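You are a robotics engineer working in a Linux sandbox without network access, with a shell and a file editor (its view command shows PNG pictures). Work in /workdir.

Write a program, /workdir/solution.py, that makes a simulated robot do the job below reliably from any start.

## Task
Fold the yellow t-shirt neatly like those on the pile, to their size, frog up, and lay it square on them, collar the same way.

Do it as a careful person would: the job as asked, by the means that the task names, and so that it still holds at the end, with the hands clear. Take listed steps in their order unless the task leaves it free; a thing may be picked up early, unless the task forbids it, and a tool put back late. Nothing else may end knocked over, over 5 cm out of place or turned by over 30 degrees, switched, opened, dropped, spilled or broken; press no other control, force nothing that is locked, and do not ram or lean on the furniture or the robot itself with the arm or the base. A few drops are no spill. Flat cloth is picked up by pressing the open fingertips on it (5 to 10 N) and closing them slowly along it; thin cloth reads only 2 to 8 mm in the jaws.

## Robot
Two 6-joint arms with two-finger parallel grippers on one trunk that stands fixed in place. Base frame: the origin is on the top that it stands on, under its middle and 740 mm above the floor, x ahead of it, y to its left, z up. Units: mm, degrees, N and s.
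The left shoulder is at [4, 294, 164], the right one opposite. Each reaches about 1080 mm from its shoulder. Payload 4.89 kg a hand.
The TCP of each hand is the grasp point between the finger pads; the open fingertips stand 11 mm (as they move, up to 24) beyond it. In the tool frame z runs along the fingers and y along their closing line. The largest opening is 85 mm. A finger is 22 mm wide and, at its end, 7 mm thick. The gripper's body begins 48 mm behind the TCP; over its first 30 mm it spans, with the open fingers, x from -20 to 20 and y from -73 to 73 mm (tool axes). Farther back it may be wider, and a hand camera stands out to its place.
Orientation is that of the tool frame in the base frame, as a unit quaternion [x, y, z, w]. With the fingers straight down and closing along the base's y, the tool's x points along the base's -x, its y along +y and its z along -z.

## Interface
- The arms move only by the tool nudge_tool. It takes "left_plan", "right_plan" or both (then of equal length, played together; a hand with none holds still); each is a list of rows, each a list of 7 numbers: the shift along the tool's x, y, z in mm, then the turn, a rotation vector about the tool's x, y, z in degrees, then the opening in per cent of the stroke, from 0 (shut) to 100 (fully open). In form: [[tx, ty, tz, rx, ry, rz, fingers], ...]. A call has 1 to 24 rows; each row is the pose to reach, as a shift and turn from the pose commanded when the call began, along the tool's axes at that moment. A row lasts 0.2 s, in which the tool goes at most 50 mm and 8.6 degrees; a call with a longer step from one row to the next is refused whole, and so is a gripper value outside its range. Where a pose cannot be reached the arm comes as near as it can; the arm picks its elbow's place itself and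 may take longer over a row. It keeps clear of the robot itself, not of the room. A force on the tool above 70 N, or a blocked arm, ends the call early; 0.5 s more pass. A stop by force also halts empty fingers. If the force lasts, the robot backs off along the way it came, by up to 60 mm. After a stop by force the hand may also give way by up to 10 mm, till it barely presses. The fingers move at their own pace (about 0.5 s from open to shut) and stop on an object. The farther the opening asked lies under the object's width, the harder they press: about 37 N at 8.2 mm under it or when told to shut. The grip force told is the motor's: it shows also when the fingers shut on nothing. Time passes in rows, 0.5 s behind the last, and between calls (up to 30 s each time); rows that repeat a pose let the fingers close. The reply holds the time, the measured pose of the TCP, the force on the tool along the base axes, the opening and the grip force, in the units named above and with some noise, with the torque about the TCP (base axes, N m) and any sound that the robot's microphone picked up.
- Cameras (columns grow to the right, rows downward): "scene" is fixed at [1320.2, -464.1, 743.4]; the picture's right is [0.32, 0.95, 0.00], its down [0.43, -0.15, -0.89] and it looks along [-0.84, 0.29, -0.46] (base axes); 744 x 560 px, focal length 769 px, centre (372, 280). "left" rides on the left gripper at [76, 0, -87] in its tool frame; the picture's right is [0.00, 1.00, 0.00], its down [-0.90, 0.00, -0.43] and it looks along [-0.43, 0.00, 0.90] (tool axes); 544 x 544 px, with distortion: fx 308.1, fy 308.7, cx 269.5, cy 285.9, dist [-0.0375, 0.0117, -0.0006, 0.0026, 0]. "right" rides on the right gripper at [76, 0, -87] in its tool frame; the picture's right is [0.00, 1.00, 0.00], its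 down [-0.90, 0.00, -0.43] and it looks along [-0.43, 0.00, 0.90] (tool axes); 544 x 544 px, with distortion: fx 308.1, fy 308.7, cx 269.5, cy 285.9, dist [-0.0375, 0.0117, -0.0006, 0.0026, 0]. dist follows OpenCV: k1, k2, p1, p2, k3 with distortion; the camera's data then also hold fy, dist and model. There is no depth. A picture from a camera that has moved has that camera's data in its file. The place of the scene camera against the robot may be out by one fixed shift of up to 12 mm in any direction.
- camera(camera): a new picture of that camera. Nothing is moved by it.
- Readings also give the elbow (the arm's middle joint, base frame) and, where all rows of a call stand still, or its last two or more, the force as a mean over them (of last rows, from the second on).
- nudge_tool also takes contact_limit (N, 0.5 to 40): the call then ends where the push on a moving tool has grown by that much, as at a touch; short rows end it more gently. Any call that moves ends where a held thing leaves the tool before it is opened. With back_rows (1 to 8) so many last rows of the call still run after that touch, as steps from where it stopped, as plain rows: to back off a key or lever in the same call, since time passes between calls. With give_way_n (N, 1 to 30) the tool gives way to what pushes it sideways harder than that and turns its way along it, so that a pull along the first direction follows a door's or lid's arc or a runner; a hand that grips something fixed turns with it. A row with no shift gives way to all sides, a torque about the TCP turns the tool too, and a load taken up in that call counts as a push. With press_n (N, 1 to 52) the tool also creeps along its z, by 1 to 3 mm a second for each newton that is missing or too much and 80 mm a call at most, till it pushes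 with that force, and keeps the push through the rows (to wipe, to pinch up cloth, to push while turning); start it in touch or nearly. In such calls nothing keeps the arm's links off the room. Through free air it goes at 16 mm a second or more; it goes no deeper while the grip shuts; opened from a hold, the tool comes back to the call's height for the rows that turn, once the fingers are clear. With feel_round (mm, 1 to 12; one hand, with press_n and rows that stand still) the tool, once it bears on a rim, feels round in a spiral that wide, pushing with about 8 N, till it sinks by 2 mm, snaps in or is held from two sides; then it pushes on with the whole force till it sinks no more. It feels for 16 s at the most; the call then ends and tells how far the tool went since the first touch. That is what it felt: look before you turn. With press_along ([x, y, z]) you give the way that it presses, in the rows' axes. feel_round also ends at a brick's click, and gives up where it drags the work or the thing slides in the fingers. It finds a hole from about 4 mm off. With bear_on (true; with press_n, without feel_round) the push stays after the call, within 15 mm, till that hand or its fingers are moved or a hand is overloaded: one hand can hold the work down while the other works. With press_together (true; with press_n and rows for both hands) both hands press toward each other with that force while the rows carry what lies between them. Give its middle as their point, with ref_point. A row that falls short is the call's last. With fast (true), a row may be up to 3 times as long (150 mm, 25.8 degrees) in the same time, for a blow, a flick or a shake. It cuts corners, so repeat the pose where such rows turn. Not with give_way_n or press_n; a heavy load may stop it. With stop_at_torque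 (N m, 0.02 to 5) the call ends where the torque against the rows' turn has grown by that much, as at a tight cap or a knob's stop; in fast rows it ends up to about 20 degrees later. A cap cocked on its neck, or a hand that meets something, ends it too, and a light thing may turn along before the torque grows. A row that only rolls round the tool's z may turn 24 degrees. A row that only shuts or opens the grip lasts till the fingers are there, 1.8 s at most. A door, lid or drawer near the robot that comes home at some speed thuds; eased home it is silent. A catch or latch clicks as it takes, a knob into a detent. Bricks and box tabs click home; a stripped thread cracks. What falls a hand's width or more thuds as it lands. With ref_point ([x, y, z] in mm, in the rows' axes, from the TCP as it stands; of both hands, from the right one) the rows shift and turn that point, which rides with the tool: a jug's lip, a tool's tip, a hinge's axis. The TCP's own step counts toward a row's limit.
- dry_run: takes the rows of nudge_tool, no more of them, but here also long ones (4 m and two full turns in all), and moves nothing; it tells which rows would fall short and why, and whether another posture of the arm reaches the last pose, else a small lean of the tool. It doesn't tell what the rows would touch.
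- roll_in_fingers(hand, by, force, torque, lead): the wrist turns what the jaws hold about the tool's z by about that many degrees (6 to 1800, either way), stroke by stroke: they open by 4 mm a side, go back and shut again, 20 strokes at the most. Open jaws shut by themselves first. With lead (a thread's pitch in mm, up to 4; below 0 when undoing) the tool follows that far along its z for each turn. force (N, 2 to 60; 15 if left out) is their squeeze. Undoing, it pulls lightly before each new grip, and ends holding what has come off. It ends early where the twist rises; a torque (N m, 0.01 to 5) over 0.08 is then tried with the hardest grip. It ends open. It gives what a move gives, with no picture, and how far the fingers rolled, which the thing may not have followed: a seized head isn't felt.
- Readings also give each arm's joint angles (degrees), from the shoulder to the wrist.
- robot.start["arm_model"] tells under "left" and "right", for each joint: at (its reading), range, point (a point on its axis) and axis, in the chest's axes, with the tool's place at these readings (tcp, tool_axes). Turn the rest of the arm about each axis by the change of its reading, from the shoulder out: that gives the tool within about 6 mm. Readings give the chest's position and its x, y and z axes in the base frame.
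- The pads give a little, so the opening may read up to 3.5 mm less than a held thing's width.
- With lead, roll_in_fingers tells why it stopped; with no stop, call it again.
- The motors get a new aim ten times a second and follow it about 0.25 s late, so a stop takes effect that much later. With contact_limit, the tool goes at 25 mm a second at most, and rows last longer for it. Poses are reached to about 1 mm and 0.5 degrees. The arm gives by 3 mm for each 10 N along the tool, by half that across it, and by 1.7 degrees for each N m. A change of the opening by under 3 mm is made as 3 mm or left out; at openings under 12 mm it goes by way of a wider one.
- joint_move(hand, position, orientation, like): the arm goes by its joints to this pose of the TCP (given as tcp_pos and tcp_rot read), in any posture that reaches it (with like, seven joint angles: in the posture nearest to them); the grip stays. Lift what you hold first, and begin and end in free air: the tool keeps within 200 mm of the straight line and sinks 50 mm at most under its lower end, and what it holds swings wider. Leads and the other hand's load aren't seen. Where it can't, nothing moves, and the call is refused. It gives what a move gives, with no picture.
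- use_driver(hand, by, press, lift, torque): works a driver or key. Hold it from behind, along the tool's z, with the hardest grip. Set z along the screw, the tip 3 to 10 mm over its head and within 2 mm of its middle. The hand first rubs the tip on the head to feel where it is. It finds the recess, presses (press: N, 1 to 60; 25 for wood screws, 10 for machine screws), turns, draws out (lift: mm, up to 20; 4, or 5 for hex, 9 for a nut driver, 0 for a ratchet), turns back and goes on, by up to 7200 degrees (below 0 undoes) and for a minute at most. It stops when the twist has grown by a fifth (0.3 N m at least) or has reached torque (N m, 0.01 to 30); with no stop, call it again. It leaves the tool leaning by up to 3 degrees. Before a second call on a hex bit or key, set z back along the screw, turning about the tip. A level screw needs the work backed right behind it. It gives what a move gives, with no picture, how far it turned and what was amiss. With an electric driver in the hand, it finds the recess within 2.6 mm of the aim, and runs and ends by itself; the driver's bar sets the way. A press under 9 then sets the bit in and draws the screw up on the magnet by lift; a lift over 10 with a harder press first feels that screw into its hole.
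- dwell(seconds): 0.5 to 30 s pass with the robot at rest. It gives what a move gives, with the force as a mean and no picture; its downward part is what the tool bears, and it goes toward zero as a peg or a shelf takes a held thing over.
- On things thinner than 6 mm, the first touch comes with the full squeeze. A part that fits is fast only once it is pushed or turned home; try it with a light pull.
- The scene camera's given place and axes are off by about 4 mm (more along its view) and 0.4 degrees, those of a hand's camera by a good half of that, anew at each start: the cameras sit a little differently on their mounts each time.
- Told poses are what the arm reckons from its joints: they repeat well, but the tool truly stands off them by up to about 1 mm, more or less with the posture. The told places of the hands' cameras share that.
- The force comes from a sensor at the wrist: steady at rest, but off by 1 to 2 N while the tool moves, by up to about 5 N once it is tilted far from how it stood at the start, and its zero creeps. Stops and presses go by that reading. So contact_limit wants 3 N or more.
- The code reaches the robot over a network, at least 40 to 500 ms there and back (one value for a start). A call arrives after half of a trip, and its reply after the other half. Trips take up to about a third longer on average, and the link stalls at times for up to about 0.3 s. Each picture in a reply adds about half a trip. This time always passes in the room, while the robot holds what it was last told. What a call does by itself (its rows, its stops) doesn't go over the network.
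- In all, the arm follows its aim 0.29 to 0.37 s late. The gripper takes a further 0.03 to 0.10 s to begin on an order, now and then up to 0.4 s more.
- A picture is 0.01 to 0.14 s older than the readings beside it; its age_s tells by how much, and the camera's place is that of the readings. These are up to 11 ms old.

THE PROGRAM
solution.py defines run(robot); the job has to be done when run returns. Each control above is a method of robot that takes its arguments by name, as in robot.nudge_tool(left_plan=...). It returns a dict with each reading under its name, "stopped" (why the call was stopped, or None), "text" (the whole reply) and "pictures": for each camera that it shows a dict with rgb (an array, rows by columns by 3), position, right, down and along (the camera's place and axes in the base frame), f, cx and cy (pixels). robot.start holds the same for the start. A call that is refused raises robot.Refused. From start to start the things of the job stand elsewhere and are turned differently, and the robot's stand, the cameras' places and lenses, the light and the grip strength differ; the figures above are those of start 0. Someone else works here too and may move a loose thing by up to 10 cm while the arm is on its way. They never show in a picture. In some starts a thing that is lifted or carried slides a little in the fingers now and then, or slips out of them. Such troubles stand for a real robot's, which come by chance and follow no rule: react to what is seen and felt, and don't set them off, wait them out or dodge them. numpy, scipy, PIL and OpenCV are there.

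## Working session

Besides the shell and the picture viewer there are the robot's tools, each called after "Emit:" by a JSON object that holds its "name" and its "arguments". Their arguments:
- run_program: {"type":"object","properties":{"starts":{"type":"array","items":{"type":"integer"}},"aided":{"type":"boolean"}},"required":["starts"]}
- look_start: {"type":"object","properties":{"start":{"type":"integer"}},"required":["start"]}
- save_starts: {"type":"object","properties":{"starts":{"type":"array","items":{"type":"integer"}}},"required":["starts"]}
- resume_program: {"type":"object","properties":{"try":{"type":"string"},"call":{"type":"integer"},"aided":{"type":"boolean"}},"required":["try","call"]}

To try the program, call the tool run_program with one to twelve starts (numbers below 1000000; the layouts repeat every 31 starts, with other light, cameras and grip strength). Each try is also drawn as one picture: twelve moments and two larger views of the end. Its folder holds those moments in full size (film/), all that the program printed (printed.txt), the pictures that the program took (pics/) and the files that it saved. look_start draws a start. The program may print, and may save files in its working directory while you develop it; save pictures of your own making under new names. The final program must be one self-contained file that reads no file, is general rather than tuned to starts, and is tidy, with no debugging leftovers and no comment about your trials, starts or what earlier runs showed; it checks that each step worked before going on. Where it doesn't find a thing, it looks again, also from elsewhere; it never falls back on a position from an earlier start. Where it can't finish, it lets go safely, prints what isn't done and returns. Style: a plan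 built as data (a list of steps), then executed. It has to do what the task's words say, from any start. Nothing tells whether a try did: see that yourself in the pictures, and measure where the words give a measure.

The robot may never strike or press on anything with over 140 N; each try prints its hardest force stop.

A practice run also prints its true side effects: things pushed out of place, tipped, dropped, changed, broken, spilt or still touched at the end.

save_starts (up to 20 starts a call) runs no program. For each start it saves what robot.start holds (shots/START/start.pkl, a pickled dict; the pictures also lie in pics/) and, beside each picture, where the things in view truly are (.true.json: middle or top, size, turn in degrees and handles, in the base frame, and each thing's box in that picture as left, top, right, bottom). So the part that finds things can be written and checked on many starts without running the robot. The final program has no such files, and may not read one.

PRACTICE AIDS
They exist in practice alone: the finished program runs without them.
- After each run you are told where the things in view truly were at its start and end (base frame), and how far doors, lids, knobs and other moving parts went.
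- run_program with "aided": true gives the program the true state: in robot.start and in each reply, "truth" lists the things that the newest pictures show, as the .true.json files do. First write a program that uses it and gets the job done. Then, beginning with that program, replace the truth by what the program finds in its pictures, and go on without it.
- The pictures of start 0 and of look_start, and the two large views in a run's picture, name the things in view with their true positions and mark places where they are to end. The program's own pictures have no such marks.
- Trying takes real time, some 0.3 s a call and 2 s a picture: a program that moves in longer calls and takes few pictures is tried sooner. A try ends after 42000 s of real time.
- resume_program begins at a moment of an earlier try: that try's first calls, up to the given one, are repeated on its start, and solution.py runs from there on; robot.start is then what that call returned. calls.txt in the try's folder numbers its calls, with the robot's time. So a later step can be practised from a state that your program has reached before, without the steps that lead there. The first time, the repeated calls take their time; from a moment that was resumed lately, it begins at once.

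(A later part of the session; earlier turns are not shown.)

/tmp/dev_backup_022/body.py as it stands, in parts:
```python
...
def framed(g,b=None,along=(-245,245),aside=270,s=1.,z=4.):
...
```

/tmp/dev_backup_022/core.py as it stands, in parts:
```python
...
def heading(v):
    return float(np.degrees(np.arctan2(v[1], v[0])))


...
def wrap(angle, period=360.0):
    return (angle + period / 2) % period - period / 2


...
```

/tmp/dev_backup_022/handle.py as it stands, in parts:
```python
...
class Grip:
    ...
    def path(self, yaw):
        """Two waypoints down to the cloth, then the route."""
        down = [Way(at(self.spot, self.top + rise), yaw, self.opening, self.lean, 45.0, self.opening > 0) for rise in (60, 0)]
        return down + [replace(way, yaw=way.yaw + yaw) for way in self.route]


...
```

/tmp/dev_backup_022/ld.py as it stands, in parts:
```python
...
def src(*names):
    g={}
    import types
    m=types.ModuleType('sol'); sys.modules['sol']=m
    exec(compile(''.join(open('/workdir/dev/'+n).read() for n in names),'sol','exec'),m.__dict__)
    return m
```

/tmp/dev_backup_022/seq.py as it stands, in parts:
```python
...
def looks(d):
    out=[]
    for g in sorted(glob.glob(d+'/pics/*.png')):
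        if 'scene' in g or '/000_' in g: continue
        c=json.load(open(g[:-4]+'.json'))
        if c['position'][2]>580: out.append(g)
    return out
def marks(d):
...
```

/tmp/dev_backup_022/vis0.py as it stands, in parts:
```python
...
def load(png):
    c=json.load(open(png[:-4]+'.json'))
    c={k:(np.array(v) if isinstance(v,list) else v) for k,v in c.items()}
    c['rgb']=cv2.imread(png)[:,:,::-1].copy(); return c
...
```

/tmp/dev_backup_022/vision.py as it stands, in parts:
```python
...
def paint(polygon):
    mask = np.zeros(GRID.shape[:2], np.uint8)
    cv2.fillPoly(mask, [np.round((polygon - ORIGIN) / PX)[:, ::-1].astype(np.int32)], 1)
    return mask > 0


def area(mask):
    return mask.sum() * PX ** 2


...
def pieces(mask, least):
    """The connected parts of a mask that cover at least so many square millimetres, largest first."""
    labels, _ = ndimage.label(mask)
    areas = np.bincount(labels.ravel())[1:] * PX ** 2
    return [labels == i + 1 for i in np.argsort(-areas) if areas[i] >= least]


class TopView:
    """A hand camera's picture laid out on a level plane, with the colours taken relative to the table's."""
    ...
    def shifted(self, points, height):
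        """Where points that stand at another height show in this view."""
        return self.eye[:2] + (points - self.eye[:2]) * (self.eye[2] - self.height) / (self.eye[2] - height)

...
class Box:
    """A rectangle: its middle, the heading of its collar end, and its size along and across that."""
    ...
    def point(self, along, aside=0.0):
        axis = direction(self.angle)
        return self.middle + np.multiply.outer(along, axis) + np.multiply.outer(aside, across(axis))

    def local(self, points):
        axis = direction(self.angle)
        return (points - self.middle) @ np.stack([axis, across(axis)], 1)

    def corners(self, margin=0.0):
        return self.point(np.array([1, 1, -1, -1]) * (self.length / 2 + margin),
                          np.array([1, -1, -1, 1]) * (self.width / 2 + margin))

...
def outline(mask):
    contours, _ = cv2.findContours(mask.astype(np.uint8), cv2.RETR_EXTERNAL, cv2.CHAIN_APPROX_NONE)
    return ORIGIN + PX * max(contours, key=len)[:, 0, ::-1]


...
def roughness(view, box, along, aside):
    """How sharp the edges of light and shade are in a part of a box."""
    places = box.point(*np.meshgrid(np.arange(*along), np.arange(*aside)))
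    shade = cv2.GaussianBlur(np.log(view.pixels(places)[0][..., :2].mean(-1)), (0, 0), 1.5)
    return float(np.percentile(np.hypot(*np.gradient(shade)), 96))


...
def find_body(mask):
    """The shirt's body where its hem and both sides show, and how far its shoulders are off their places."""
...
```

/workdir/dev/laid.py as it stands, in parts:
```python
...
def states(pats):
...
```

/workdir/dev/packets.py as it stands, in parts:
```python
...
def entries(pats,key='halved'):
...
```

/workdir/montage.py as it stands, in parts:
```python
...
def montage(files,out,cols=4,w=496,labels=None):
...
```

View /workdir/view/a.png

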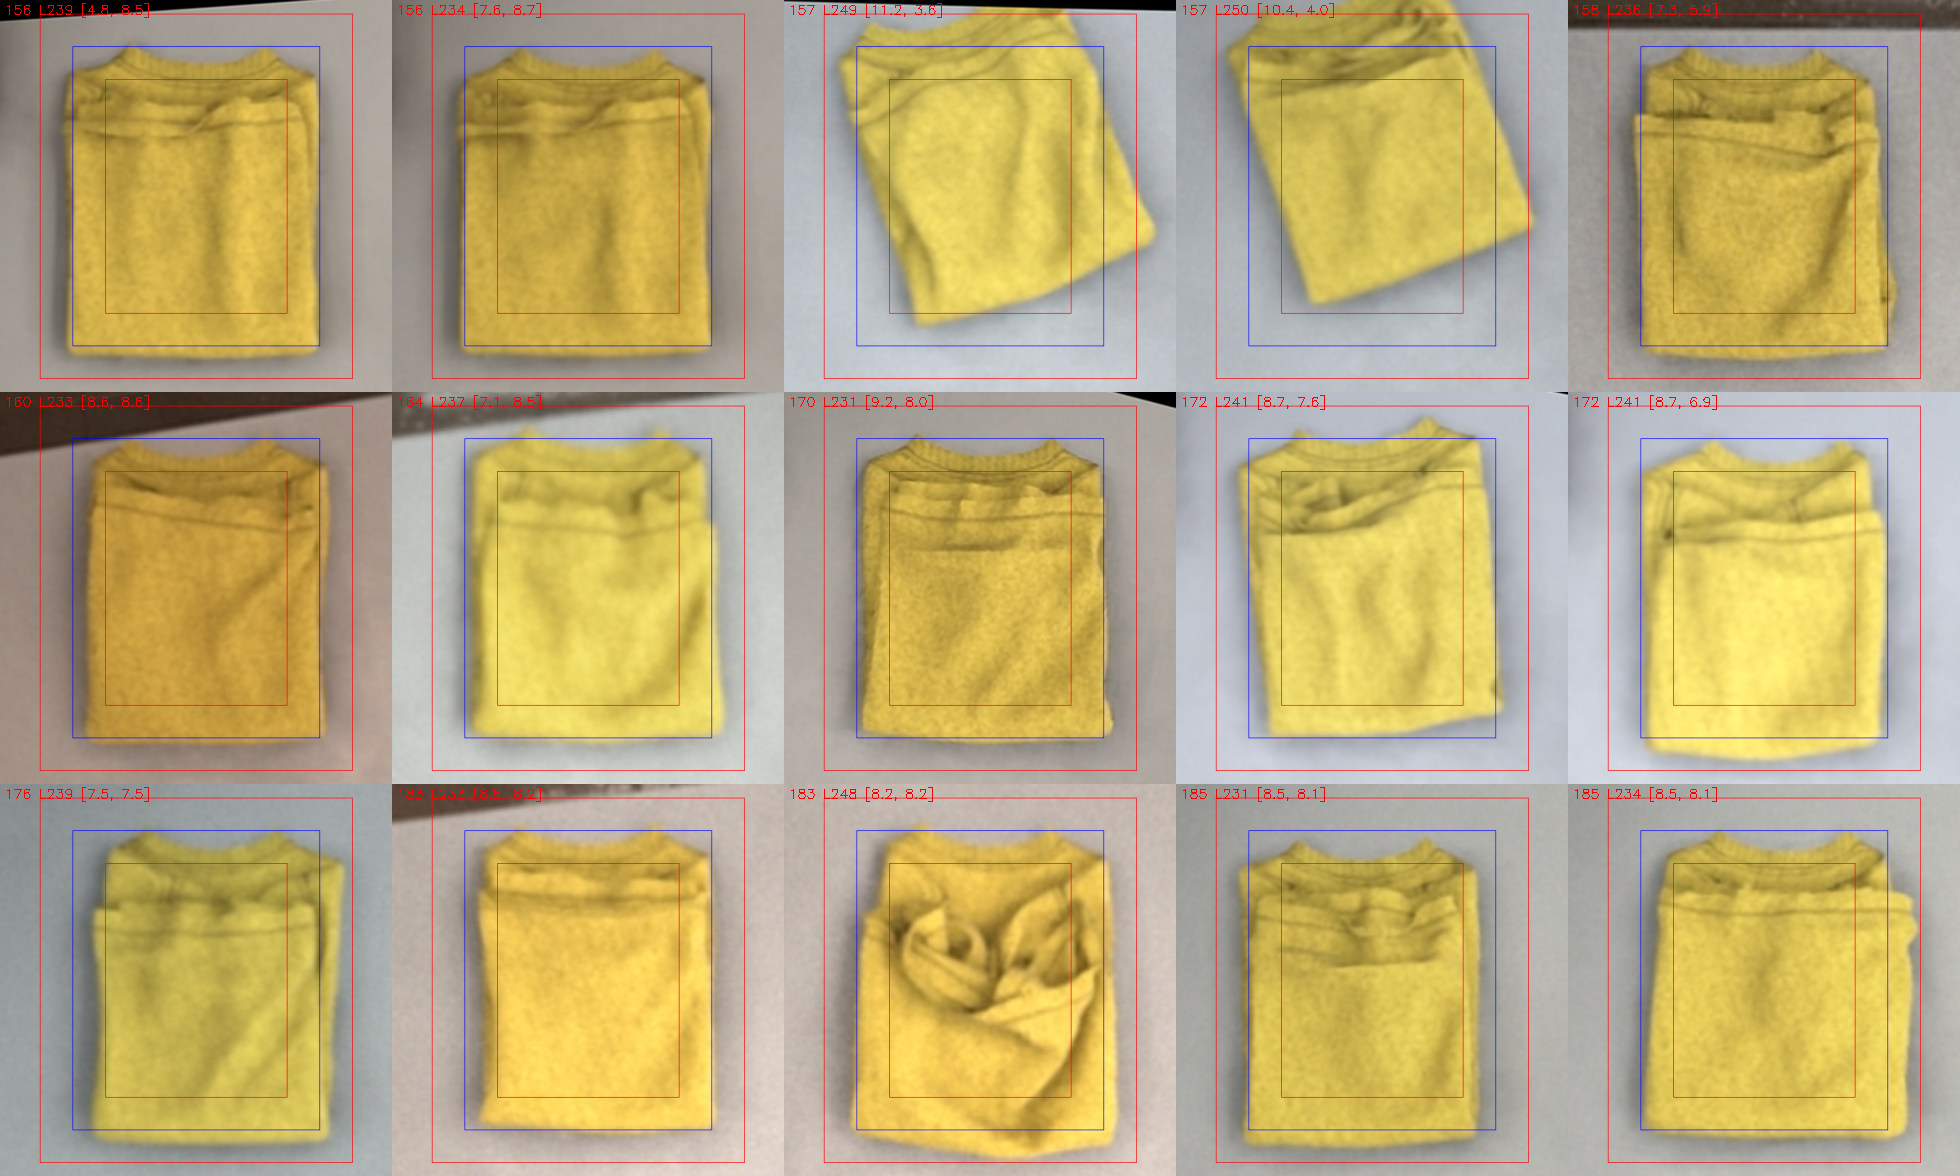

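```bash
cd /workdir; cat > dev/states.py <<'E'
# states.py pats : for each look in the spreading, the measured state and the move that followed
import sys,re; sys.path.insert(0,'/workdir/dev')
from seq import *
S=src("core.py","vision.py")
import pickle,os
def one(d):
    M=marks(d); out=[]
    for g in looks(d):
        t=M.get(g,dict(t=''))['t'].strip()
        v=S.TopView(load(g),4.)
        m=re.search(r'pile Box\(middle=array\(\[ *(-?[\d.]+) *, *(-?[\d.]+) *\]\), angle=(?:np.float64\()?(-?[\d.]+).*edge ([\d.]+)',open(d+'/log.txt').read())
        pile=S.Box(np.array([float(m[1]),float(m[2])]),float(m[3]),214,182)
        shape=np.concatenate([v.shifted(pile.corners(10),z) for z in (0,42)])
        mask=next(iter(S.pieces(S.ndimage.binary_opening(v.cloth&~S.paint(cv2.convexHull(shape.astype(np.float32))[:,0]),iterations=2),4000)),None)
        out.append((g,t,mask,None if mask is None else S.area(v.frog&mask),pile.middle,pile.angle,float(m[4])))
    return out
def get(d):
    f='/tmp/st_%s.pkl'%os.path.basename(d)
    if not os.path.exists(f): pickle.dump(one(d),open(f,'wb'))
    return pickle.load(open(f,'rb'))
if __name__=='__main__':
  for d in sorted(g for p in sys.argv[1:] for g in glob.glob(p)):
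    s=''
    for g,t,mask,fr,pm,pa,edge in get(d):
        if mask is not None and S.area(mask)>90000:
            b,off=S.find_body(mask)
            s+='{%s%.0fk%s} '%('F' if fr>150 else '',S.area(mask)/1000,'' if b is None else ' %.0fx%.0f o%.0f'%(b.length,b.width,off))
        s+=t+' '
    print(d[5:],s,'\n')
E
python3 dev/states.py 'runs/022*' 'runs/020*' 'runs/019*' 2>&1 | cut -c1-900
```

```text
019_start100 one ends {99k 315x312 o14} hem {131k 436x293 o7} shoulders {134k 437x318 o5} hem {134k 432x302 o6} first side {102k} second side second side the hem up to  ! the hem up to  ! the hem up to  !   

019_start102 one ends  

019_start103 one ends  

019_start109 one ends sleeves {101k 325x303 o8} hem {127k 423x303 o2} first side {101k} second side the hem up to turn the shirt smooth the sho     

019_start113 one ends  

019_start115 one ends {F114k 351x317 o12} turn {F138k 431x311 o8} shoulders {116k 376x317 o12} hem {136k 436x316 o6} first side {106k} second side the hem up to turn the shirt ! turn the shirt smooth the sho        

019_start93 one ends {F97k} sleeves {F99k 317x311 o12} hem {135k 435x311 o3} first side {103k} second side the hem up to turn the shirt smooth the sho   

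019_start94 one ends {F112k 334x309 o18} turn {F131k 424x308 o11} shoulders {111k} ends sleeves {129k 401x315 o21} hem {126k 408x297 o9} hem {121k 413x284 o8}   

019_start95 one ends  

019_start96 one ends {F95k 290x315 o11} hem {140k 425x313 o8} first side {111k} second side the hem up to turn the shirt smooth the sho    

019_start98 one ends {F108k} sleeves {F105k 325x313 o10} hem {131k 424x304 o3} first side {99k} second side the hem up to turn the shirt smooth the sho    

019_start99 one ends ! one ends {F103k 319x305 o13} hem {F140k 435x308 o4} shoulders {113k} hem {135k 431x310 o3} first side {106k} second side the hem up to turn the shirt smooth the sho    

020_start124 one ends sleeves {F107k 335x322 o14} hem {F137k 439x312 o3} shoulders {113k 393x316 o7} hem {139k 433x314 o4} first side {105k} second side the hem up to turn the shirt smooth and squ   

020_start125 one ends {F111k 344x318 o13} turn {F128k 427x305 o7} shoulders  

020_start127 one ends {F97k} sleeves {F98k 308x310 o11} hem {133k 433x303 o3} first side {106k} second side the hem up to turn the shirt smooth and squ smooth and squ smooth and squ smooth and squ smooth and squ smooth and squ smooth and squ smooth and squ   

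020_start128 one turn ends {107k 334x317 o10} hem {138k 438x315 o4} first side {108k} second side the hem up to turn the shirt     

020_start130 one ends {F97k 295x316 o9} hem {137k 433x316 o4} first side {104k} second side the hem up to turn the shirt   smooth and squ   

020_start131 one ends sleeves sleeves {101k 322x312 o10} hem {133k 428x306 o5} first side {102k} second side the hem up to  !   

020_start133 one ends sleeves sleeves one ends {110k 335x322 o10} hem {140k 439x321 o3}   

020_start136 one ends {F106k 327x312 o18} turn {F132k 420x308 o7} shoulders {110k} hem {139k 435x310 o6} first side {113k} second side the hem up to turn the shirt     

020_start140 one turn {F95k} ends {F107k 330x317 o12} turn {F136k 432x310 o5} shoulders {115k 381x317 o11} hem {134k 432x311 o4} first side {109k} second side the hem up to turn the shirt smooth and squ smooth and squ   

020_start145 one ends {F105k 330x316 o15} turn {F140k 437x306 o4} shoulders {107k 378x310 o8} turn  

020_start146 one ends sleeves {104k 324x311 o12} hem {132k 422x308 o10} first side {104k} second side the hem up to turn the shirt smooth and squ smooth and squ smooth and squ smooth and squ smooth and squ smooth and squ smooth and squ smooth and squ   

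020_start150 one ends ! one ! one ! one ! one ! one ! one ! one ! one ! one ! one ! one ! one ! one ! one !   

022_start156 one ends {107k 334x320 o10} turn {F130k 433x312 o5} shoulders {119k 408x311 o9} hem {132k 428x320 o5} hem {130k 436x305 o3} shoulders {133k 433x316 o3} hem {135k 433x315 o5} first side {110k} second side the hem up to turn the shirt ! turn the shirt smooth and squ one ends sleeves {100k} sleeves {113k 350x313 o11} hem {130k 431x306 o6} first side  

022_start157 one ends {F112k 338x317 o13} turn {F135k 434x312 o6} shoulders {115k 375x324 o7} hem {140k 432x300 o5} first side {109k} second side the hem up to one one ends {116k} sleeves {100k} sleeves {131k 397x322 o23} hem {139k 432x317 o4} first side {109k} second side the hem up to one one ends sleeves {106k}   

022_start158 one ends {120k 396x317 o50} hem {133k 427x302 o7} first side {106k} second side the hem up to turn the shirt smooth and squ smooth and squ smooth and squ one one ! one one one one ends hem {F129k 435x289 o4} shoulders {102k 386x298 o12} ends   

022_start160 one ends {F99k} sleeves {F101k 317x310 o11} hem {131k 433x298 o7} hem {127k 435x289 o2} shoulders {123k 426x311 o5} hem {137k 434x314 o5} hem {135k 431x313 o4} first side {105k} second side the hem up to turn the shirt smooth and squ one ends hem ends sleeves {110k 417x280 o9} hem {F118k 419x282 o15} shoulders {91k}   

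022_start162 one ends {F91k 287x313 o10} hem {141k 444x318 o2} hem {137k 439x308 o2} shoulders {135k 433x319 o4} hem {142k 443x314 o4} hem {140k 438x311 o3} shoulders ends one ends hem {F103k} ends sleeves {120k 362x316 o15} hem {138k 440x314 o5} hem {137k 437x309 o4} first side {107k} second side second side the hem up to  

022_start164 one ends {F93k} sleeves {100k 319x311 o12} hem {134k 428x305 o4} first side {107k} second side second side the hem up to turn the shirt one ends hem {110k 422x273 o7} shoulders {111k 422x268 o8} hem {121k 423x282 o7} shoulders {122k 428x288 o7} hem {131k 433x298 o5} hem {131k 430x297 o4} shoulders {132k 427x315 o5} one   

022_start170 one ends {F115k 338x333 o19} turn {F135k 422x308 o10} shoulders {113k} hem {131k 430x302 o4} first side {106k} second side the hem up to turn the shirt one ends hem {122k 430x278 o4} shoulders {116k 424x283 o5} hem {121k 422x287 o7} shoulders {117k 425x283 o7} hem {121k 426x282 o7} shoulders {111k 425x282 o7} hem {123k 424x290 o7} one   

022_start172 one ends {106k} sleeves {97k 305x306 o12} hem {134k 435x308 o4} first side {107k} second side the hem up to turn the shirt smooth and squ one ends sleeves {91k} sleeves {111k 345x313 o10} hem {133k 431x304 o4} first side {109k} second side the hem up to turn the shirt smooth and squ   

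022_start176 one ends {95k} sleeves {107k 333x314 o12} hem {129k 435x297 o4} hem {130k 439x296 o5} shoulders {133k 431x323 o5} hem {141k 436x316 o5} first side {105k} second side the hem up to turn the shirt smooth and squ one ends sleeves sleeves one ends sleeves {106k}   

022_start181 one ends {F92k} sleeves {F98k} hem {138k 427x309 o4} first side {109k} second side ! {110k} second side second side ! one ends {92k} sleeves {107k 370x282 o13} hem ! {109k 367x286 o14} hem ! {109k 367x286 o14} hem ! {110k 370x285 o14} hem ! {111k 371x287 o13} hem ! {113k 371x292 o14} hem ! {114k 374x293 o14} one ends sleeves {F103k}   

022_start183 one ends {F106k} sleeves {F98k 317x305 o10} hem {134k 436x307 o3} first side {103k} second side the hem up to turn the shirt smooth and squ one one ends hem {F125k} ends {F97k} sleeves {107k 335x313 o9} hem {130k 429x304 o4} first side {102k} second side the hem up to turn the shirt   

022_start185 one ends {F117k 352x319 o20} turn {F135k 429x307 o7} shoulders {119k 376x315 o12} hem {138k 431x314 o5} first side {109k} second side the hem up to turn the shirt smooth and squ one ends hem {F130k 430x300 o4} shoulders {110k 378x305 o10} hem {136k 435x315 o5} first side {105k} second side the hem up to turn the shirt smooth and squ   
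```

```bash
cd /workdir; cat > /tmp/land.py <<'E'
import sys,re,glob,numpy as np
for d in sorted(g for p in sys.argv[1:] for g in glob.glob(p)):
    place=None; edge=None
    for l in open(d+'/log.txt'):
        l=l.replace('np.float64(','').replace(')',' ')
        if l.startswith('pile'): edge=float(re.search(r'edge ([\d.]+)',l)[1]); pl=re.findall(r'-?\d+\.?\d*',l)[:3]
        if l.startswith('MOVE'): mv=l.split()[1]; place=None
        if l.startswith('place') and place is None: place=[float(x) for x in re.findall(r'-?\d+\.?\d*',l)]
        if l.startswith('flat?'):
            v=[float(x) for x in re.findall(r'-?\d+\.?\d*',l)]
            a=np.radians(v[2]); ax=np.array([np.cos(a),np.sin(a)]); c=np.array([-ax[1],ax[0]]); m=np.array(v[:2])
            far=max((m+ax*s*(v[3]/2-18)+c*t)[0] for s,t in((-1,140),(-1,-140),(1,70),(1,-70)))
            dm=m-place[:2]
            print(d[5:],'edge',edge,'place',place,'err along %.0f aside %.0f ang %.0f'%(dm@ax,dm@c,(v[2]-place[2]+180)%360-180),'hem err %.0f'%(dm@ax-v[3]/2+214),'L %.0f W %.0f'%(v[3],v[4]),'far-edge %.0f'%(far-edge))
E
python3 /tmp/land.py 'runs/022*' 'runs/020*'; python3 dev/seq.py 7 runs/022_start162
```

```text
020_start124 edge 647.0 place [415.0, -10.0, 0.0] err along 9 aside -5 ang -2 hem err 6 L 433 W 313 far-edge -23
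020_start127 edge 645.0 place [420.0, -30.0, 0.0] err along 12 aside -0 ang -1 hem err 10 L 433 W 303 far-edge -13
020_start128 edge 643.0 place [410.0, -0.0, 0.0] err along 8 aside 2 ang 0 hem err 3 L 438 W 315 far-edge -23
020_start130 edge 643.0 place [410.0, -0.0, 0.0] err along 4 aside -4 ang -2 hem err 2 L 433 W 316 far-edge -28
020_start131 edge 541.0 place [330.0, -80.0, 0.0] err along 7 aside 3 ang 0 hem err 7 L 428 W 306 far-edge -8
020_start133 edge 645.0 place [425.0, -160.0, -10.0] err along 6 aside 6 ang -0 hem err 1 L 439 W 321 far-edge -3
020_start136 edge 703.0 place [390.0, 110.0, 170.0] err along 7 aside -5 ang -1 hem err 3 L 435 W 310 far-edge -97
020_start140 edge 701.0 place [435.0, 40.0, 185.0] err along 4 aside -0 ang -1 hem err 2 L 432 W 311 far-edge -63
020_start146 edge 705.0 place [420.0, 70.0, 180.0] err along 18 aside -7 ang -0 hem err 21 L 422 W 308 far-edge -109
022_start156 edge 703.0 place [410.0, 50.0, 175.0] err along 11 aside 2 ang 0 hem err 7 L 436 W 305 far-edge -92
022_start156 edge 703.0 place [410.0, 50.0, 175.0] err along 6 aside -2 ang 1 hem err 3 L 433 W 315 far-edge -90
022_start156 edge 703.0 place [410.0, 50.0, 175.0] err along 19 aside 3 ang 1 hem err 17 L 431 W 306 far-edge -105
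022_start157 edge 703.0 place [410.0, 40.0, 180.0] err along 2 aside 3 ang 1 hem err 0 L 432 W 300 far-edge -95
022_start157 edge 703.0 place [410.0, 40.0, 180.0] err along -7 aside 12 ang -0 hem err -9 L 432 W 317 far-edge -87
022_start158 edge 645.0 place [420.0, -30.0, 0.0] err along 8 aside 4 ang -0 hem err 9 L 427 W 302 far-edge -21
022_start160 edge 595.0 place [380.0, -30.0, -10.0] err along 19 aside 4 ang 1 hem err 16 L 433 W 298 far-edge 11
022_start160 edge 595.0 place [380.0, -30.0, -10.0] err along 11 aside 8 ang 1 hem err 7 L 435 W 289 far-edge 5
022_start160 edge 595.0 place [380.0, -30.0, -10.0] err along 6 aside -6 ang 0 hem err 3 L 434 W 314 far-edge -2
022_start160 edge 595.0 place [380.0, -30.0, -10.0] err along 4 aside 3 ang 1 hem err 2 L 431 W 313 far-edge -4
022_start162 edge 541.0 place [330.0, -80.0, 0.0] err along 12 aside -2 ang 2 hem err 4 L 444 W 318 far-edge 7
022_start162 edge 541.0 place [330.0, -80.0, 0.0] err along 6 aside -1 ang -1 hem err 1 L 439 W 308 far-edge -2
022_start162 edge 541.0 place [330.0, -80.0, 0.0] err along 17 aside 2 ang -0 hem err 9 L 443 W 314 far-edge 9
022_start162 edge 541.0 place [330.0, -80.0, 0.0] err along 13 aside 0 ang -0 hem err 8 L 438 W 311 far-edge 3
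022_start162 edge 541.0 place [330.0, -80.0, 0.0] err along 17 aside 6 ang 2 hem err 11 L 440 W 314 far-edge 10
022_start162 edge 541.0 place [330.0, -80.0, 0.0] err along 1 aside 10 ang -0 hem err -3 L 437 W 309 far-edge -9
022_start164 edge 641.0 place [425.0, -160.0, -10.0] err along 2 aside 5 ang 2 hem err 2 L 428 W 305 far-edge -10
022_start164 edge 641.0 place [425.0, -160.0, -10.0] err along 5 aside -4 ang 5 hem err 8 L 422 W 273 far-edge -13
022_start164 edge 641.0 place [425.0, -160.0, -10.0] err along 4 aside -7 ang -0 hem err 7 L 423 W 282 far-edge -10
022_start164 edge 641.0 place [425.0, -160.0, -10.0] err along 7 aside 5 ang 2 hem err 4 L 433 W 298 far-edge -2
022_start164 edge 641.0 place [425.0, -160.0, -10.0] err along -3 aside 1 ang 2 hem err -4 L 430 W 297 far-edge -14
022_start170 edge 699.0 place [430.0, 110.0, 195.0] err along -4 aside -6 ang -1 hem err -5 L 430 W 302 far-edge -41
022_start170 edge 699.0 place [430.0, 110.0, 195.0] err along 18 aside -2 ang 0 hem err 17 L 430 W 278 far-edge -60
022_start170 edge 699.0 place [430.0, 110.0, 195.0] err along 6 aside 4 ang -0 hem err 9 L 422 W 287 far-edge -51
022_start170 edge 699.0 place [430.0, 110.0, 195.0] err along 10 aside -3 ang -2 hem err 11 L 426 W 282 far-edge -58
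022_start170 edge 699.0 place [430.0, 110.0, 195.0] err along 3 aside 4 ang -2 hem err 5 L 424 W 290 far-edge -50
022_start172 edge 705.0 place [450.0, 80.0, 190.0] err along 10 aside -2 ang 1 hem err 6 L 435 W 308 far-edge -42
022_start172 edge 705.0 place [450.0, 80.0, 190.0] err along -1 aside 6 ang 2 hem err -2 L 431 W 304 far-edge -31
022_start176 edge 707.0 place [415.0, 40.0, 180.0] err along 7 aside -4 ang -1 hem err 4 L 435 W 297 far-edge -97
022_start176 edge 707.0 place [415.0, 40.0, 180.0] err along 6 aside 2 ang 1 hem err 1 L 439 W 296 far-edge -95
022_start176 edge 707.0 place [415.0, 40.0, 180.0] err along -2 aside 3 ang 3 hem err -6 L 436 W 316 far-edge -83
022_start181 edge 541.0 place [320.0, -130.0, -10.0] err along -2 aside 3 ang -2 hem err -1 L 427 W 309 far-edge -16
022_start183 edge 693.0 place [450.0, -80.0, -10.0] err along 15 aside 2 ang 3 hem err 11 L 436 W 307 far-edge -20
022_start183 edge 693.0 place [410.0, -130.0, -5.0] err along 14 aside -2 ang 1 hem err 13 L 429 W 304 far-edge -69
022_start185 edge 707.0 place [400.0, 50.0, 175.0] err along 4 aside -2 ang -1 hem err 3 L 431 W 314 far-edge -100
022_start185 edge 707.0 place [400.0, 50.0, 175.0] err along -3 aside 5 ang -1 hem err -7 L 435 W 315 far-edge -92
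```

View /workdir/view/a.png

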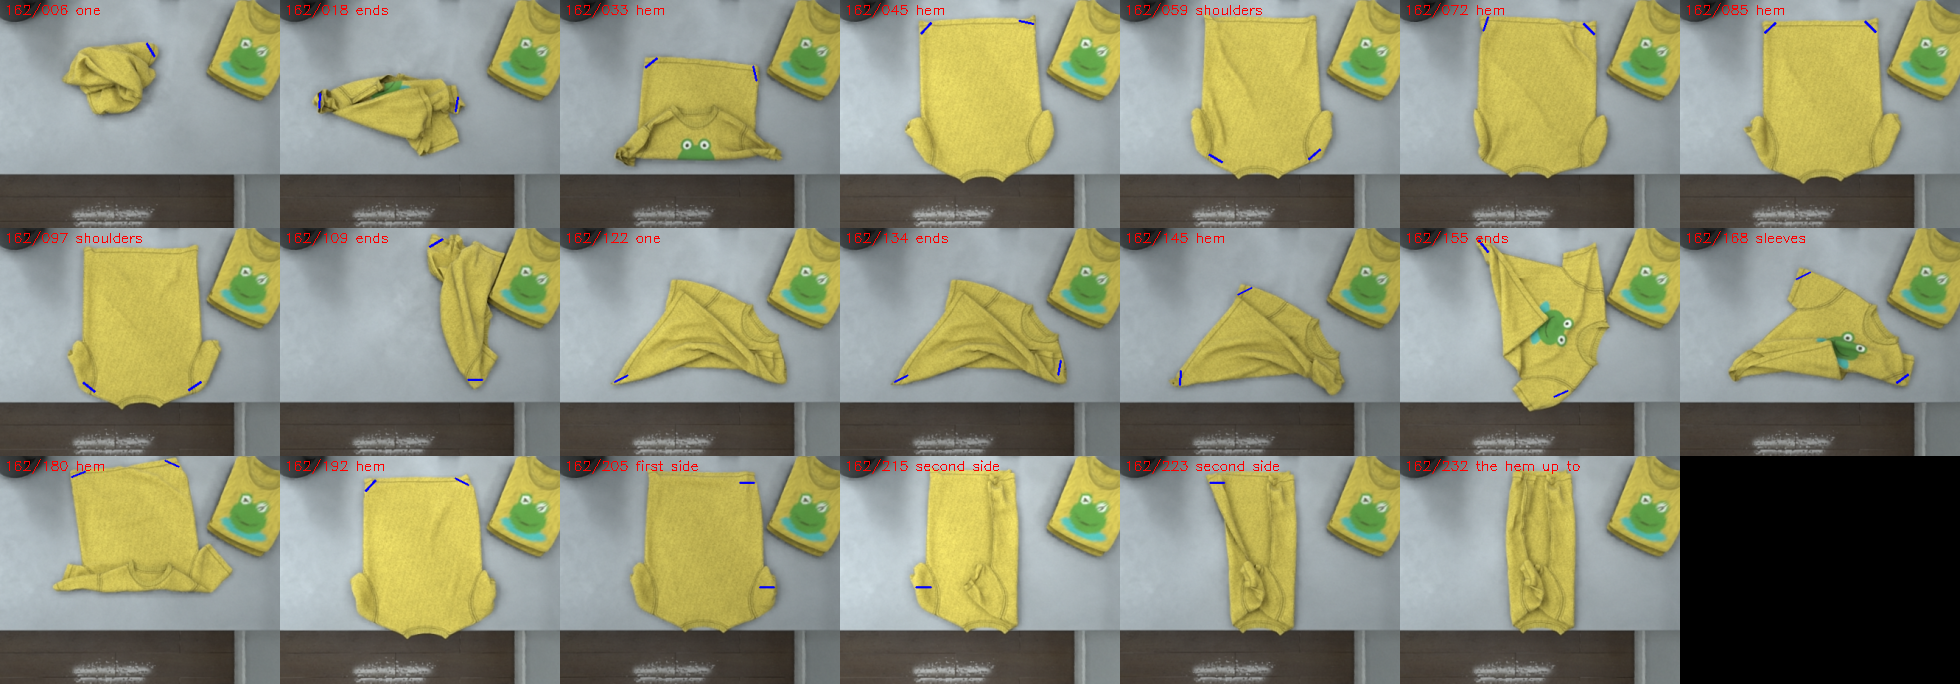

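```bash
cd /workdir; python3 - <<'E'
import glob,re,numpy as np
n=0
for f in sorted(glob.glob('runs/0[12]*/log.txt')):
    last=''
    for l in open(f):
        if l.startswith('#'): last=l.strip()
        m=re.search(r' F \[(.*?)\]',l)
        if m:
            F=np.array([float(x) for x in m[1].split(',')]); n+='press_n' in last
            if np.linalg.norm(F)>22: print(f[5:-8],last[:70],l.strip()[:120])
        if 'passed its limit' in l: print('   STOP',f[5:-8],l[:130].strip())
print(n)
E
cat > dev/pk.py <<'E'
import sys,re; sys.path.insert(0,'/workdir/dev')
from packets import *
S=src("core.py","vision.py")
def all_(pats):
  for d,l,g,b,ws in entries(pats):
    v=S.TopView(load(g),4.); body=S.Box(np.array(b[:2]),b[2],428,302)
    m=re.search(r'pile Box\(middle=array\(\[ *(-?[\d.]+) *, *(-?[\d.]+) *\]\), angle=(?:np.float64\()?(-?[\d.]+)',open(d+'/log.txt').read())
    pile=S.Box(np.array([float(m[1]),float(m[2])]),float(m[3]),214,182)
    shape=np.concatenate([v.shifted(pile.corners(10),z) for z in (0,42)])
    mask=next(iter(S.pieces(S.ndimage.binary_opening(v.cloth&~S.paint(cv2.convexHull(shape.astype(np.float32))[:,0]),iterations=2),4000)),None)
    yield d,g,v,body,mask,ws
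if __name__=='__main__':
  ims=[];lab=[]
  for d,g,v,body,mask,ws in all_(sys.argv[1:]):
    rim=S.outline(mask); (cx,cy),(w,h),a=cv2.minAreaRect(rim.astype(np.float32)); da=S.wrap(a-body.angle,90)
    B=S.Box(np.array([cx,cy]),body.angle+da,0,0); al,asd=B.local(rim).T
    L,W=np.ptp(al),np.ptp(asd)
    k=(al<al.min()+25)&(np.abs(asd)<65); fa=-np.degrees(np.arctan(np.polyfit(asd[k],al[k],1)[0])) if k.sum()>5 else 99
    sa=[np.degrees(np.arctan(np.polyfit(al[k],asd[k],1)[0])) for k in ((s*asd>50)&(al>al.min()+25)&(al<al.max()-45) for s in (1,-1))]
    tips=[rim[np.where((s*asd>15)&(s*asd<90),al+0.1*s*asd,-999).argmax()] for s in (1,-1)]
    ta=S.wrap(S.heading(tips[0]-tips[1])-90-body.angle); tm=B.local(np.mean(tips,0))[1]
    r=[S.roughness(v,B,(al.max()-a1,al.max()-a0),(-75,75)) for a0,a1 in ((75,110),(95,150),(80,200))]
    print(d[5:],'rect %.1f fold %.1f sides %.1f %.1f tips %.1f gap %.0f mid %.1f (body %.1f) L %.0f W %.0f rough %.3f %.3f %.3f'%(da,da+fa,da+sa[0],da+sa[1],ta,np.linalg.norm(tips[0]-tips[1]),tm,B.local(body.point(200.))[1],L,W,*r),ws)
    ims.append(onpile.framed(g,cx,cy,B.angle,10.)); lab.append(d.split('start')[1]+' %.3f %.3f'%tuple(r[:2]))
  montage(ims,'/workdir/view/a.png',8,245,lab)
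E
python3 dev/pk.py 'runs/022*' 'runs/020*' 'runs/019*' 'runs/018*'
```

```text
013_start34 #37 t=101.6 (+2.2) real=103 rows=4 {'press_n': 7.0} left tip [230.8 103.9   3.1] yaw -0 lean [5.1 5.4] F [-1.1, 3.3, 24.6] w 4.1 gf 7.2
013_start44 #32 t=83.9 (+2.2) real=127 rows=4 {'press_n': 7.0} right tip [ 251.7 -287.9    3.9] yaw 1 lean [10.3 -5. ] F [-9.8, -0.4, 47.3] w 3.5 gf 44.1
013_start51 #31 t=83.1 (+2.3) real=110 rows=4 {'press_n': 7.0} left tip [256.7  82.2   2.2] yaw -90 lean [-5.   0.2] F [-6.2, 4.7, 33.0] w 3.2 gf 3.8
018_start62 #56 t=154.3 (+3.3) real=189 rows=7 {'press_n': 10.0} left tip [568.1  56.6   4.6] yaw -92 lean [6.  5.3] F [-2.9, 0.2, 27.0] w 7.1 gf 37.1
018_start62 #56 t=154.3 (+3.3) real=189 rows=7 {'press_n': 10.0} right tip [566.1 -68.8   6.1] yaw 89 lean [ 6.1 -5.6] F [-4.3, 0.9, 30.7] w 9.7 gf 41.4
018_start65 #59 t=188.7 (+3.4) real=241 rows=7 {'press_n': 10.0} left tip [572.3  30.5   7.2] yaw -92 lean [6.3 0.2] F [-4.3, 1.3, 27.5] w 8.9 gf 34.6
018_start65 #59 t=188.7 (+3.4) real=241 rows=7 {'press_n': 10.0} right tip [558.4 -98.6   5.2] yaw 88 lean [ 5.9 -5.4] F [-3.7, -2.4, 30.9] w 8.5 gf 34.5
018_start69 #98 t=311.8 (+3.1) real=97 rows=7 {'press_n': 10.0} left tip [460.4 -20.3   5.5] yaw -95 lean [6.4 0.1] F [-5.1, 0.6, 29.2] w 11.7 gf 12.5
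018_start69 #98 t=311.8 (+3.1) real=97 rows=7 {'press_n': 10.0} right tip [ 471.1 -150.6    2.7] yaw 85 lean [ 6.  -5.7] F [-5.3, 1.2, 29.8] w 20.7 gf 7.0
020_start128 #38 t=114.5 (+6.1) real=459 rows=1 right tip [ 307.5 -181.     2.1] yaw 53 lean [-0.2 -0.2] F [-2.9, -1.9, 23.8] w 3.0 gf 41.0
020_start136 #83 t=228.8 (+5.7) real=479 rows=1 left tip [234.4 195.1   3.3] yaw -99 lean [-7.1 -4.1] F [-4.3, 1.3, 22.7] w 6.8 gf 5.9
022_start156 #169 t=445.6 (+2.4) real=83 rows=4 {'press_n': 7.0} left tip [331.6 281.4   2.2] yaw 118 lean [-0.1  0.2] F [-6.5, -0.2, 29.5] w 8.7 gf 1.8
022_start157 #56 t=130.3 (+2.1) real=100 rows=4 {'press_n': 7.0} right tip [ 304.7 -174.7    2.2] yaw 1 lean [-0.1 -5. ] F [-5.5, -2.2, 26.9] w 8.8 gf 0.9
022_start157 #57 t=131.8 (+1.5) real=79 rows=4 right tip [ 302.3 -174.7    2.2] yaw 1 lean [ 0.  -4.8] F [-5.1, -3.4, 27.9] w 2.9 gf 19.7
022_start160 #70 t=163.2 (+1.5) real=113 rows=4 right tip [ 157.8 -117.8    2.2] yaw 1 lean [-0.3 -0. ] F [-5.4, -6.1, 34.9] w 3.6 gf 14.5
022_start160 #79 t=187.0 (+2.2) real=137 rows=4 {'press_n': 7.0} right tip [ 169.1 -136.3    2.1] yaw 56 lean [-0.1 -0.1] F [-4.7, -6.3, 27.2] w 9.4 gf 0.5
022_start160 #80 t=188.5 (+1.5) real=119 rows=4 left tip [208.7 126.1   2.5] yaw -51 lean [ 3.2 -3.7] F [-6.6, 2.6, 33.2] w 2.5 gf 42.4
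022_start160 #116 t=272.5 (+1.5) real=192 rows=4 right tip [ 528.6 -119.9    6.1] yaw 81 lean [ 5.3 -6.2] F [-2.4, 3.1, 23.7] w 8.6 gf 34.1
022_start164 #40 t=89.6 (+2.2) real=71 rows=4 right tip [ 247.  -327.1    4.1] yaw 40 lean [11.3  9.3] F [-13.1, 9.3, 67.1] w 2.7 gf 40.0
022_start164 #83 t=192.7 (+2.4) real=208 rows=4 {'press_n': 10.0} right tip [ 578.6 -241.8    6.1] yaw 83 lean [ 5.5 -6. ] F [-4.5, 0.3, 23.1] w 16.0 gf 9.3
022_start164 #135 t=323.5 (+1.6) real=116 rows=4 right tip [ 215.5 -251.4    4. ] yaw 33 lean [8.2 5.3] F [-7.4, 1.3, 37.4] w 3.1 gf 16.3
022_start164 #165 t=404.9 (+2.2) real=120 rows=4 {'press_n': 7.0} right tip [ 214.5 -249.9    3.4] yaw 28 lean [8.3 4.4] F [-15.3, -3.9, 70.4] w 11.6 gf 1.2
   STOP 022_start164 #166 t=406.9 (+2.0) real=146 rows=4  stopped in row 4 (right hand): the force on the tool passed its limit at 70 N (the readings a
022_start170 #124 t=311.4 (+2.3) real=119 rows=4 {'press_n': 7.0} left tip [224.6 161.3   2.1] yaw -12 lean [-0.2  0.1] F [-11.4, 5.2, 54.8] w 10.5 gf 0.8
022_start170 #143 t=360.2 (+1.5) real=109 rows=4 left tip [239.1 161.5   2. ] yaw -15 lean [-0.1  0. ] F [-8.8, 3.6, 40.8] w 3.5 gf 29.4
022_start176 #175 t=431.4 (+2.2) real=94 rows=4 {'press_n': 7.0} left tip [386.8 255.8   2.2] yaw -69 lean [ 0.2 -0.4] F [-6.4, 1.4, 30.2] w 10.4 gf 1.9
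022_start181 #110 t=266.2 (+2.3) real=122 rows=4 {'press_n': 7.0} right tip [ 129.1 -226.     6.2] yaw 19 lean [23.5  8.1] F [-0.5, -2.4, 25.2] w 8.9 gf 1.3
022_start181 #124 t=315.9 (+2.3) real=98 rows=4 {'press_n': 7.0} right tip [ 128.1 -229.3    6. ] yaw 24 lean [22.5 10.1] F [1.7, -1.4, 52.1] w 8.9 gf 0.6
022_start183 #41 t=92.6 (+2.3) real=141 rows=4 right tip [ 234.7 -232.8    2.4] yaw 33 lean [3.9 2.7] F [-5.6, -2.2, 27.5] w 3.1 gf 43.5
022_start183 #74 t=175.8 (+2.3) real=259 rows=4 {'press_n': 10.0} left tip [636.6 -46.    5.7] yaw -97 lean [6.7 4.4] F [-0.9, -0.3, 22.1] w 15.3 gf 6.0
022_start183 #75 t=177.4 (+1.6) real=270 rows=4 left tip [635.7 -45.8   6. ] yaw -98 lean [6.7 4.4] F [-4.1, -1.9, 23.9] w 8.8 gf 44.0
1104
018_start62 rect -0.5 fold -2.1 sides 0.4 0.6 tips 0.5 gap 106 mid -0.5 (body -1.6) L 234 W 186 rough 0.047 0.030 0.032 [7.1, 9.7]
018_start65 rect 0.8 fold 1.3 sides -0.4 0.7 tips -0.5 gap 106 mid 8.4 (body -0.9) L 234 W 180 rough 0.025 0.018 0.019 [8.9, 8.5]
018_start69 rect -0.7 fold -3.5 sides -2.8 -0.4 tips 0.4 gap 98 mid -3.2 (body 1.5) L 427 W 203 rough 0.082 0.069 0.071 [3.1, 1.6]
018_start69 rect 0.5 fold -2.4 sides -8.5 1.2 tips 0.6 gap 102 mid -6.5 (body -5.5) L 257 W 208 rough 0.119 0.090 0.091 [11.7, 6.6]
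018_start75 rect -0.4 fold -0.3 sides 1.1 -1.2 tips -5.1 gap 95 mid 17.0 (body -1.2) L 239 W 179 rough 0.037 0.023 0.026 [8.4, 8.4]
018_start82 rect -1.6 fold 0.1 sides -1.2 -1.8 tips -13.0 gap 87 mid 25.6 (body 9.3) L 231 W 180 rough 0.018 0.018 0.019 [8.1, 8.4]
019_start100 rect -0.3 fold 1.8 sides -0.8 0.4 tips -2.5 gap 104 mid 15.0 (body 13.1) L 438 W 186 rough 0.045 0.048 0.051 []
019_start100 rect -0.3 fold 1.7 sides -0.8 0.4 tips -1.4 gap 108 mid 17.0 (body 13.1) L 436 W 186 rough 0.045 0.048 0.051 []
019_start100 rect -0.3 fold 1.2 sides -0.7 0.4 tips -2.5 gap 106 mid 16.0 (body 13.1) L 436 W 186 rough 0.045 0.047 0.049 []
019_start109 rect -0.5 fold 0.8 sides 0.4 1.8 tips -1.5 gap 104 mid -11.6 (body 4.0) L 228 W 172 rough 0.032 0.020 0.024 [8.4, 7.7]
019_start115 rect 0.1 fold -0.3 sides -0.4 2.6 tips -1.0 gap 108 mid -12.0 (body 5.0) L 228 W 196 rough 0.027 0.023 0.019 [4.4, 7.6]
019_start115 rect 0.1 fold 1.9 sides 1.1 1.9 tips 0.1 gap 100 mid -11.0 (body 6.0) L 222 W 198 rough 0.017 0.014 0.014 [8.4, 8.8]
019_start93 rect 0.1 fold 1.2 sides -0.8 0.2 tips 0.1 gap 112 mid 4.6 (body 1.6) L 235 W 178 rough 0.038 0.022 0.027 [9.2, 8.0]
019_start96 rect 1.4 fold 0.4 sides 2.5 3.6 tips -5.1 gap 96 mid -1.7 (body -1.7) L 235 W 190 rough 0.027 0.018 0.019 [8.1, 9.3]
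019_start98 rect 0.3 fold 4.0 sides 0.9 -0.5 tips 3.0 gap 108 mid 18.4 (body 4.0) L 243 W 174 rough 0.051 0.039 0.039 [8.0, 7.7]
019_start99 rect -1.5 fold -1.5 sides 0.9 -0.4 tips 1.8 gap 110 mid 13.8 (body 6.2) L 236 W 186 rough 0.031 0.025 0.025 [8.4, 8.0]
020_start124 rect -1.2 fold -0.8 sides -0.7 0.3 tips -1.2 gap 110 mid 13.6 (body 20.5) L 250 W 192 rough 0.024 0.021 0.032 [7.5, 8.7]
020_start127 rect 2.0 fold 0.7 sides 1.8 2.1 tips 2.2 gap 108 mid -2.4 (body -6.8) L 241 W 186 rough 0.062 0.044 0.045 [5.2, 6.4]
020_start128 rect -0.1 fold 1.0 sides 0.8 1.8 tips 2.1 gap 106 mid 5.0 (body 0.7) L 236 W 176 rough 0.027 0.030 0.026 [8.4, 8.4]
020_start130 rect 0.5 fold -2.0 sides 1.4 -2.5 tips 2.0 gap 106 mid 2.8 (body 6.5) L 242 W 184 rough 0.035 0.030 0.025 [8.6, 10.1]
020_start131 rect 0.6 fold 4.7 sides 1.4 0.1 tips -1.2 gap 106 mid -1.2 (body 5.2) L 442 W 186 rough 0.054 0.047 0.059 []
020_start136 rect 1.8 fold 1.4 sides -5.7 1.2 tips 0.3 gap 100 mid -12.0 (body -21.6) L 244 W 203 rough 0.070 0.057 0.056 [6.8, 7.2]
020_start140 rect -1.3 fold -0.9 sides -1.4 -2.5 tips 0.4 gap 110 mid -2.4 (body -2.0) L 241 W 185 rough 0.048 0.029 0.031 [6.3, 7.3]
020_start146 rect 0.1 fold -0.7 sides 3.0 3.2 tips -12.8 gap 98 mid 10.0 (body 2.8) L 240 W 200 rough 0.033 0.029 0.027 [7.3, 8.2]
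022_start156 rect -0.2 fold -0.5 sides 0.9 -0.6 tips -2.0 gap 107 mid -6.5 (body -4.0) L 241 W 196 rough 0.020 0.018 0.018 [4.8, 8.5]
022_start156 rect -0.1 fold -0.2 sides 0.6 -0.2 tips -0.8 gap 108 mid -1.4 (body -3.6) L 236 W 196 rough 0.015 0.019 0.017 [7.6, 8.7]
022_start157 rect 18.7 fold 20.7 sides 18.6 21.0 tips 7.9 gap 81 mid 18.5 (body -14.7) L 239 W 196 rough 0.017 0.020 0.021 [11.2, 3.6]
022_start157 rect 20.1 fold 20.4 sides 18.9 20.3 tips 20.1 gap 100 mid -2.5 (body -18.8) L 229 W 183 rough 0.028 0.013 0.012 [10.4, 4.0]
022_start158 rect 2.7 fold 1.7 sides 2.3 5.5 tips -2.2 gap 104 mid 1.6 (body -6.8) L 241 W 196 rough 0.040 0.033 0.034 [7.3, 5.9]
022_start160 rect -0.4 fold 0.1 sides -0.2 -2.0 tips 0.4 gap 103 mid 6.1 (body 8.2) L 235 W 186 rough 0.017 0.019 0.016 [8.6, 8.6]
022_start164 rect 0.1 fold 0.5 sides 0.3 3.2 tips -1.4 gap 103 mid -0.1 (body 6.4) L 241 W 193 rough 0.015 0.014 0.015 [7.1, 8.5]
022_start170 rect -0.1 fold -0.8 sides 0.4 0.8 tips -1.1 gap 105 mid 1.6 (body 4.8) L 235 W 193 rough 0.044 0.016 0.021 [9.2, 8.0]
022_start172 rect 5.5 fold 6.1 sides 7.7 4.3 tips 5.5 gap 96 mid -5.2 (body -10.9) L 237 W 189 rough 0.044 0.015 0.016 [8.7, 7.6]
022_start172 rect -0.4 fold 1.1 sides 1.5 -0.5 tips -0.4 gap 100 mid -9.7 (body -0.7) L 243 W 189 rough 0.021 0.012 0.012 [8.7, 6.9]
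022_start176 rect -2.6 fold -0.3 sides -0.8 -2.9 tips -0.4 gap 102 mid 6.0 (body 17.5) L 242 W 190 rough 0.022 0.016 0.019 [7.5, 7.5]
022_start183 rect 1.0 fold -1.2 sides 1.7 0.3 tips 1.6 gap 100 mid 1.8 (body 4.0) L 235 W 181 rough 0.015 0.013 0.013 [8.8, 8.2]
022_start183 rect -2.7 fold -4.2 sides -5.8 1.6 tips -2.7 gap 101 mid 6.6 (body 11.8) L 253 W 204 rough 0.088 0.083 0.077 [8.2, 8.2]
022_start185 rect 1.1 fold 2.2 sides 1.4 -0.3 tips 2.7 gap 102 mid -1.3 (body -12.1) L 236 W 184 rough 0.039 0.014 0.022 [8.5, 8.1]
022_start185 rect -2.9 fold -0.2 sides -4.5 -1.8 tips -0.0 gap 97 mid 2.4 (body 18.3) L 239 W 202 rough 0.014 0.014 0.013 [8.5, 8.1]
```

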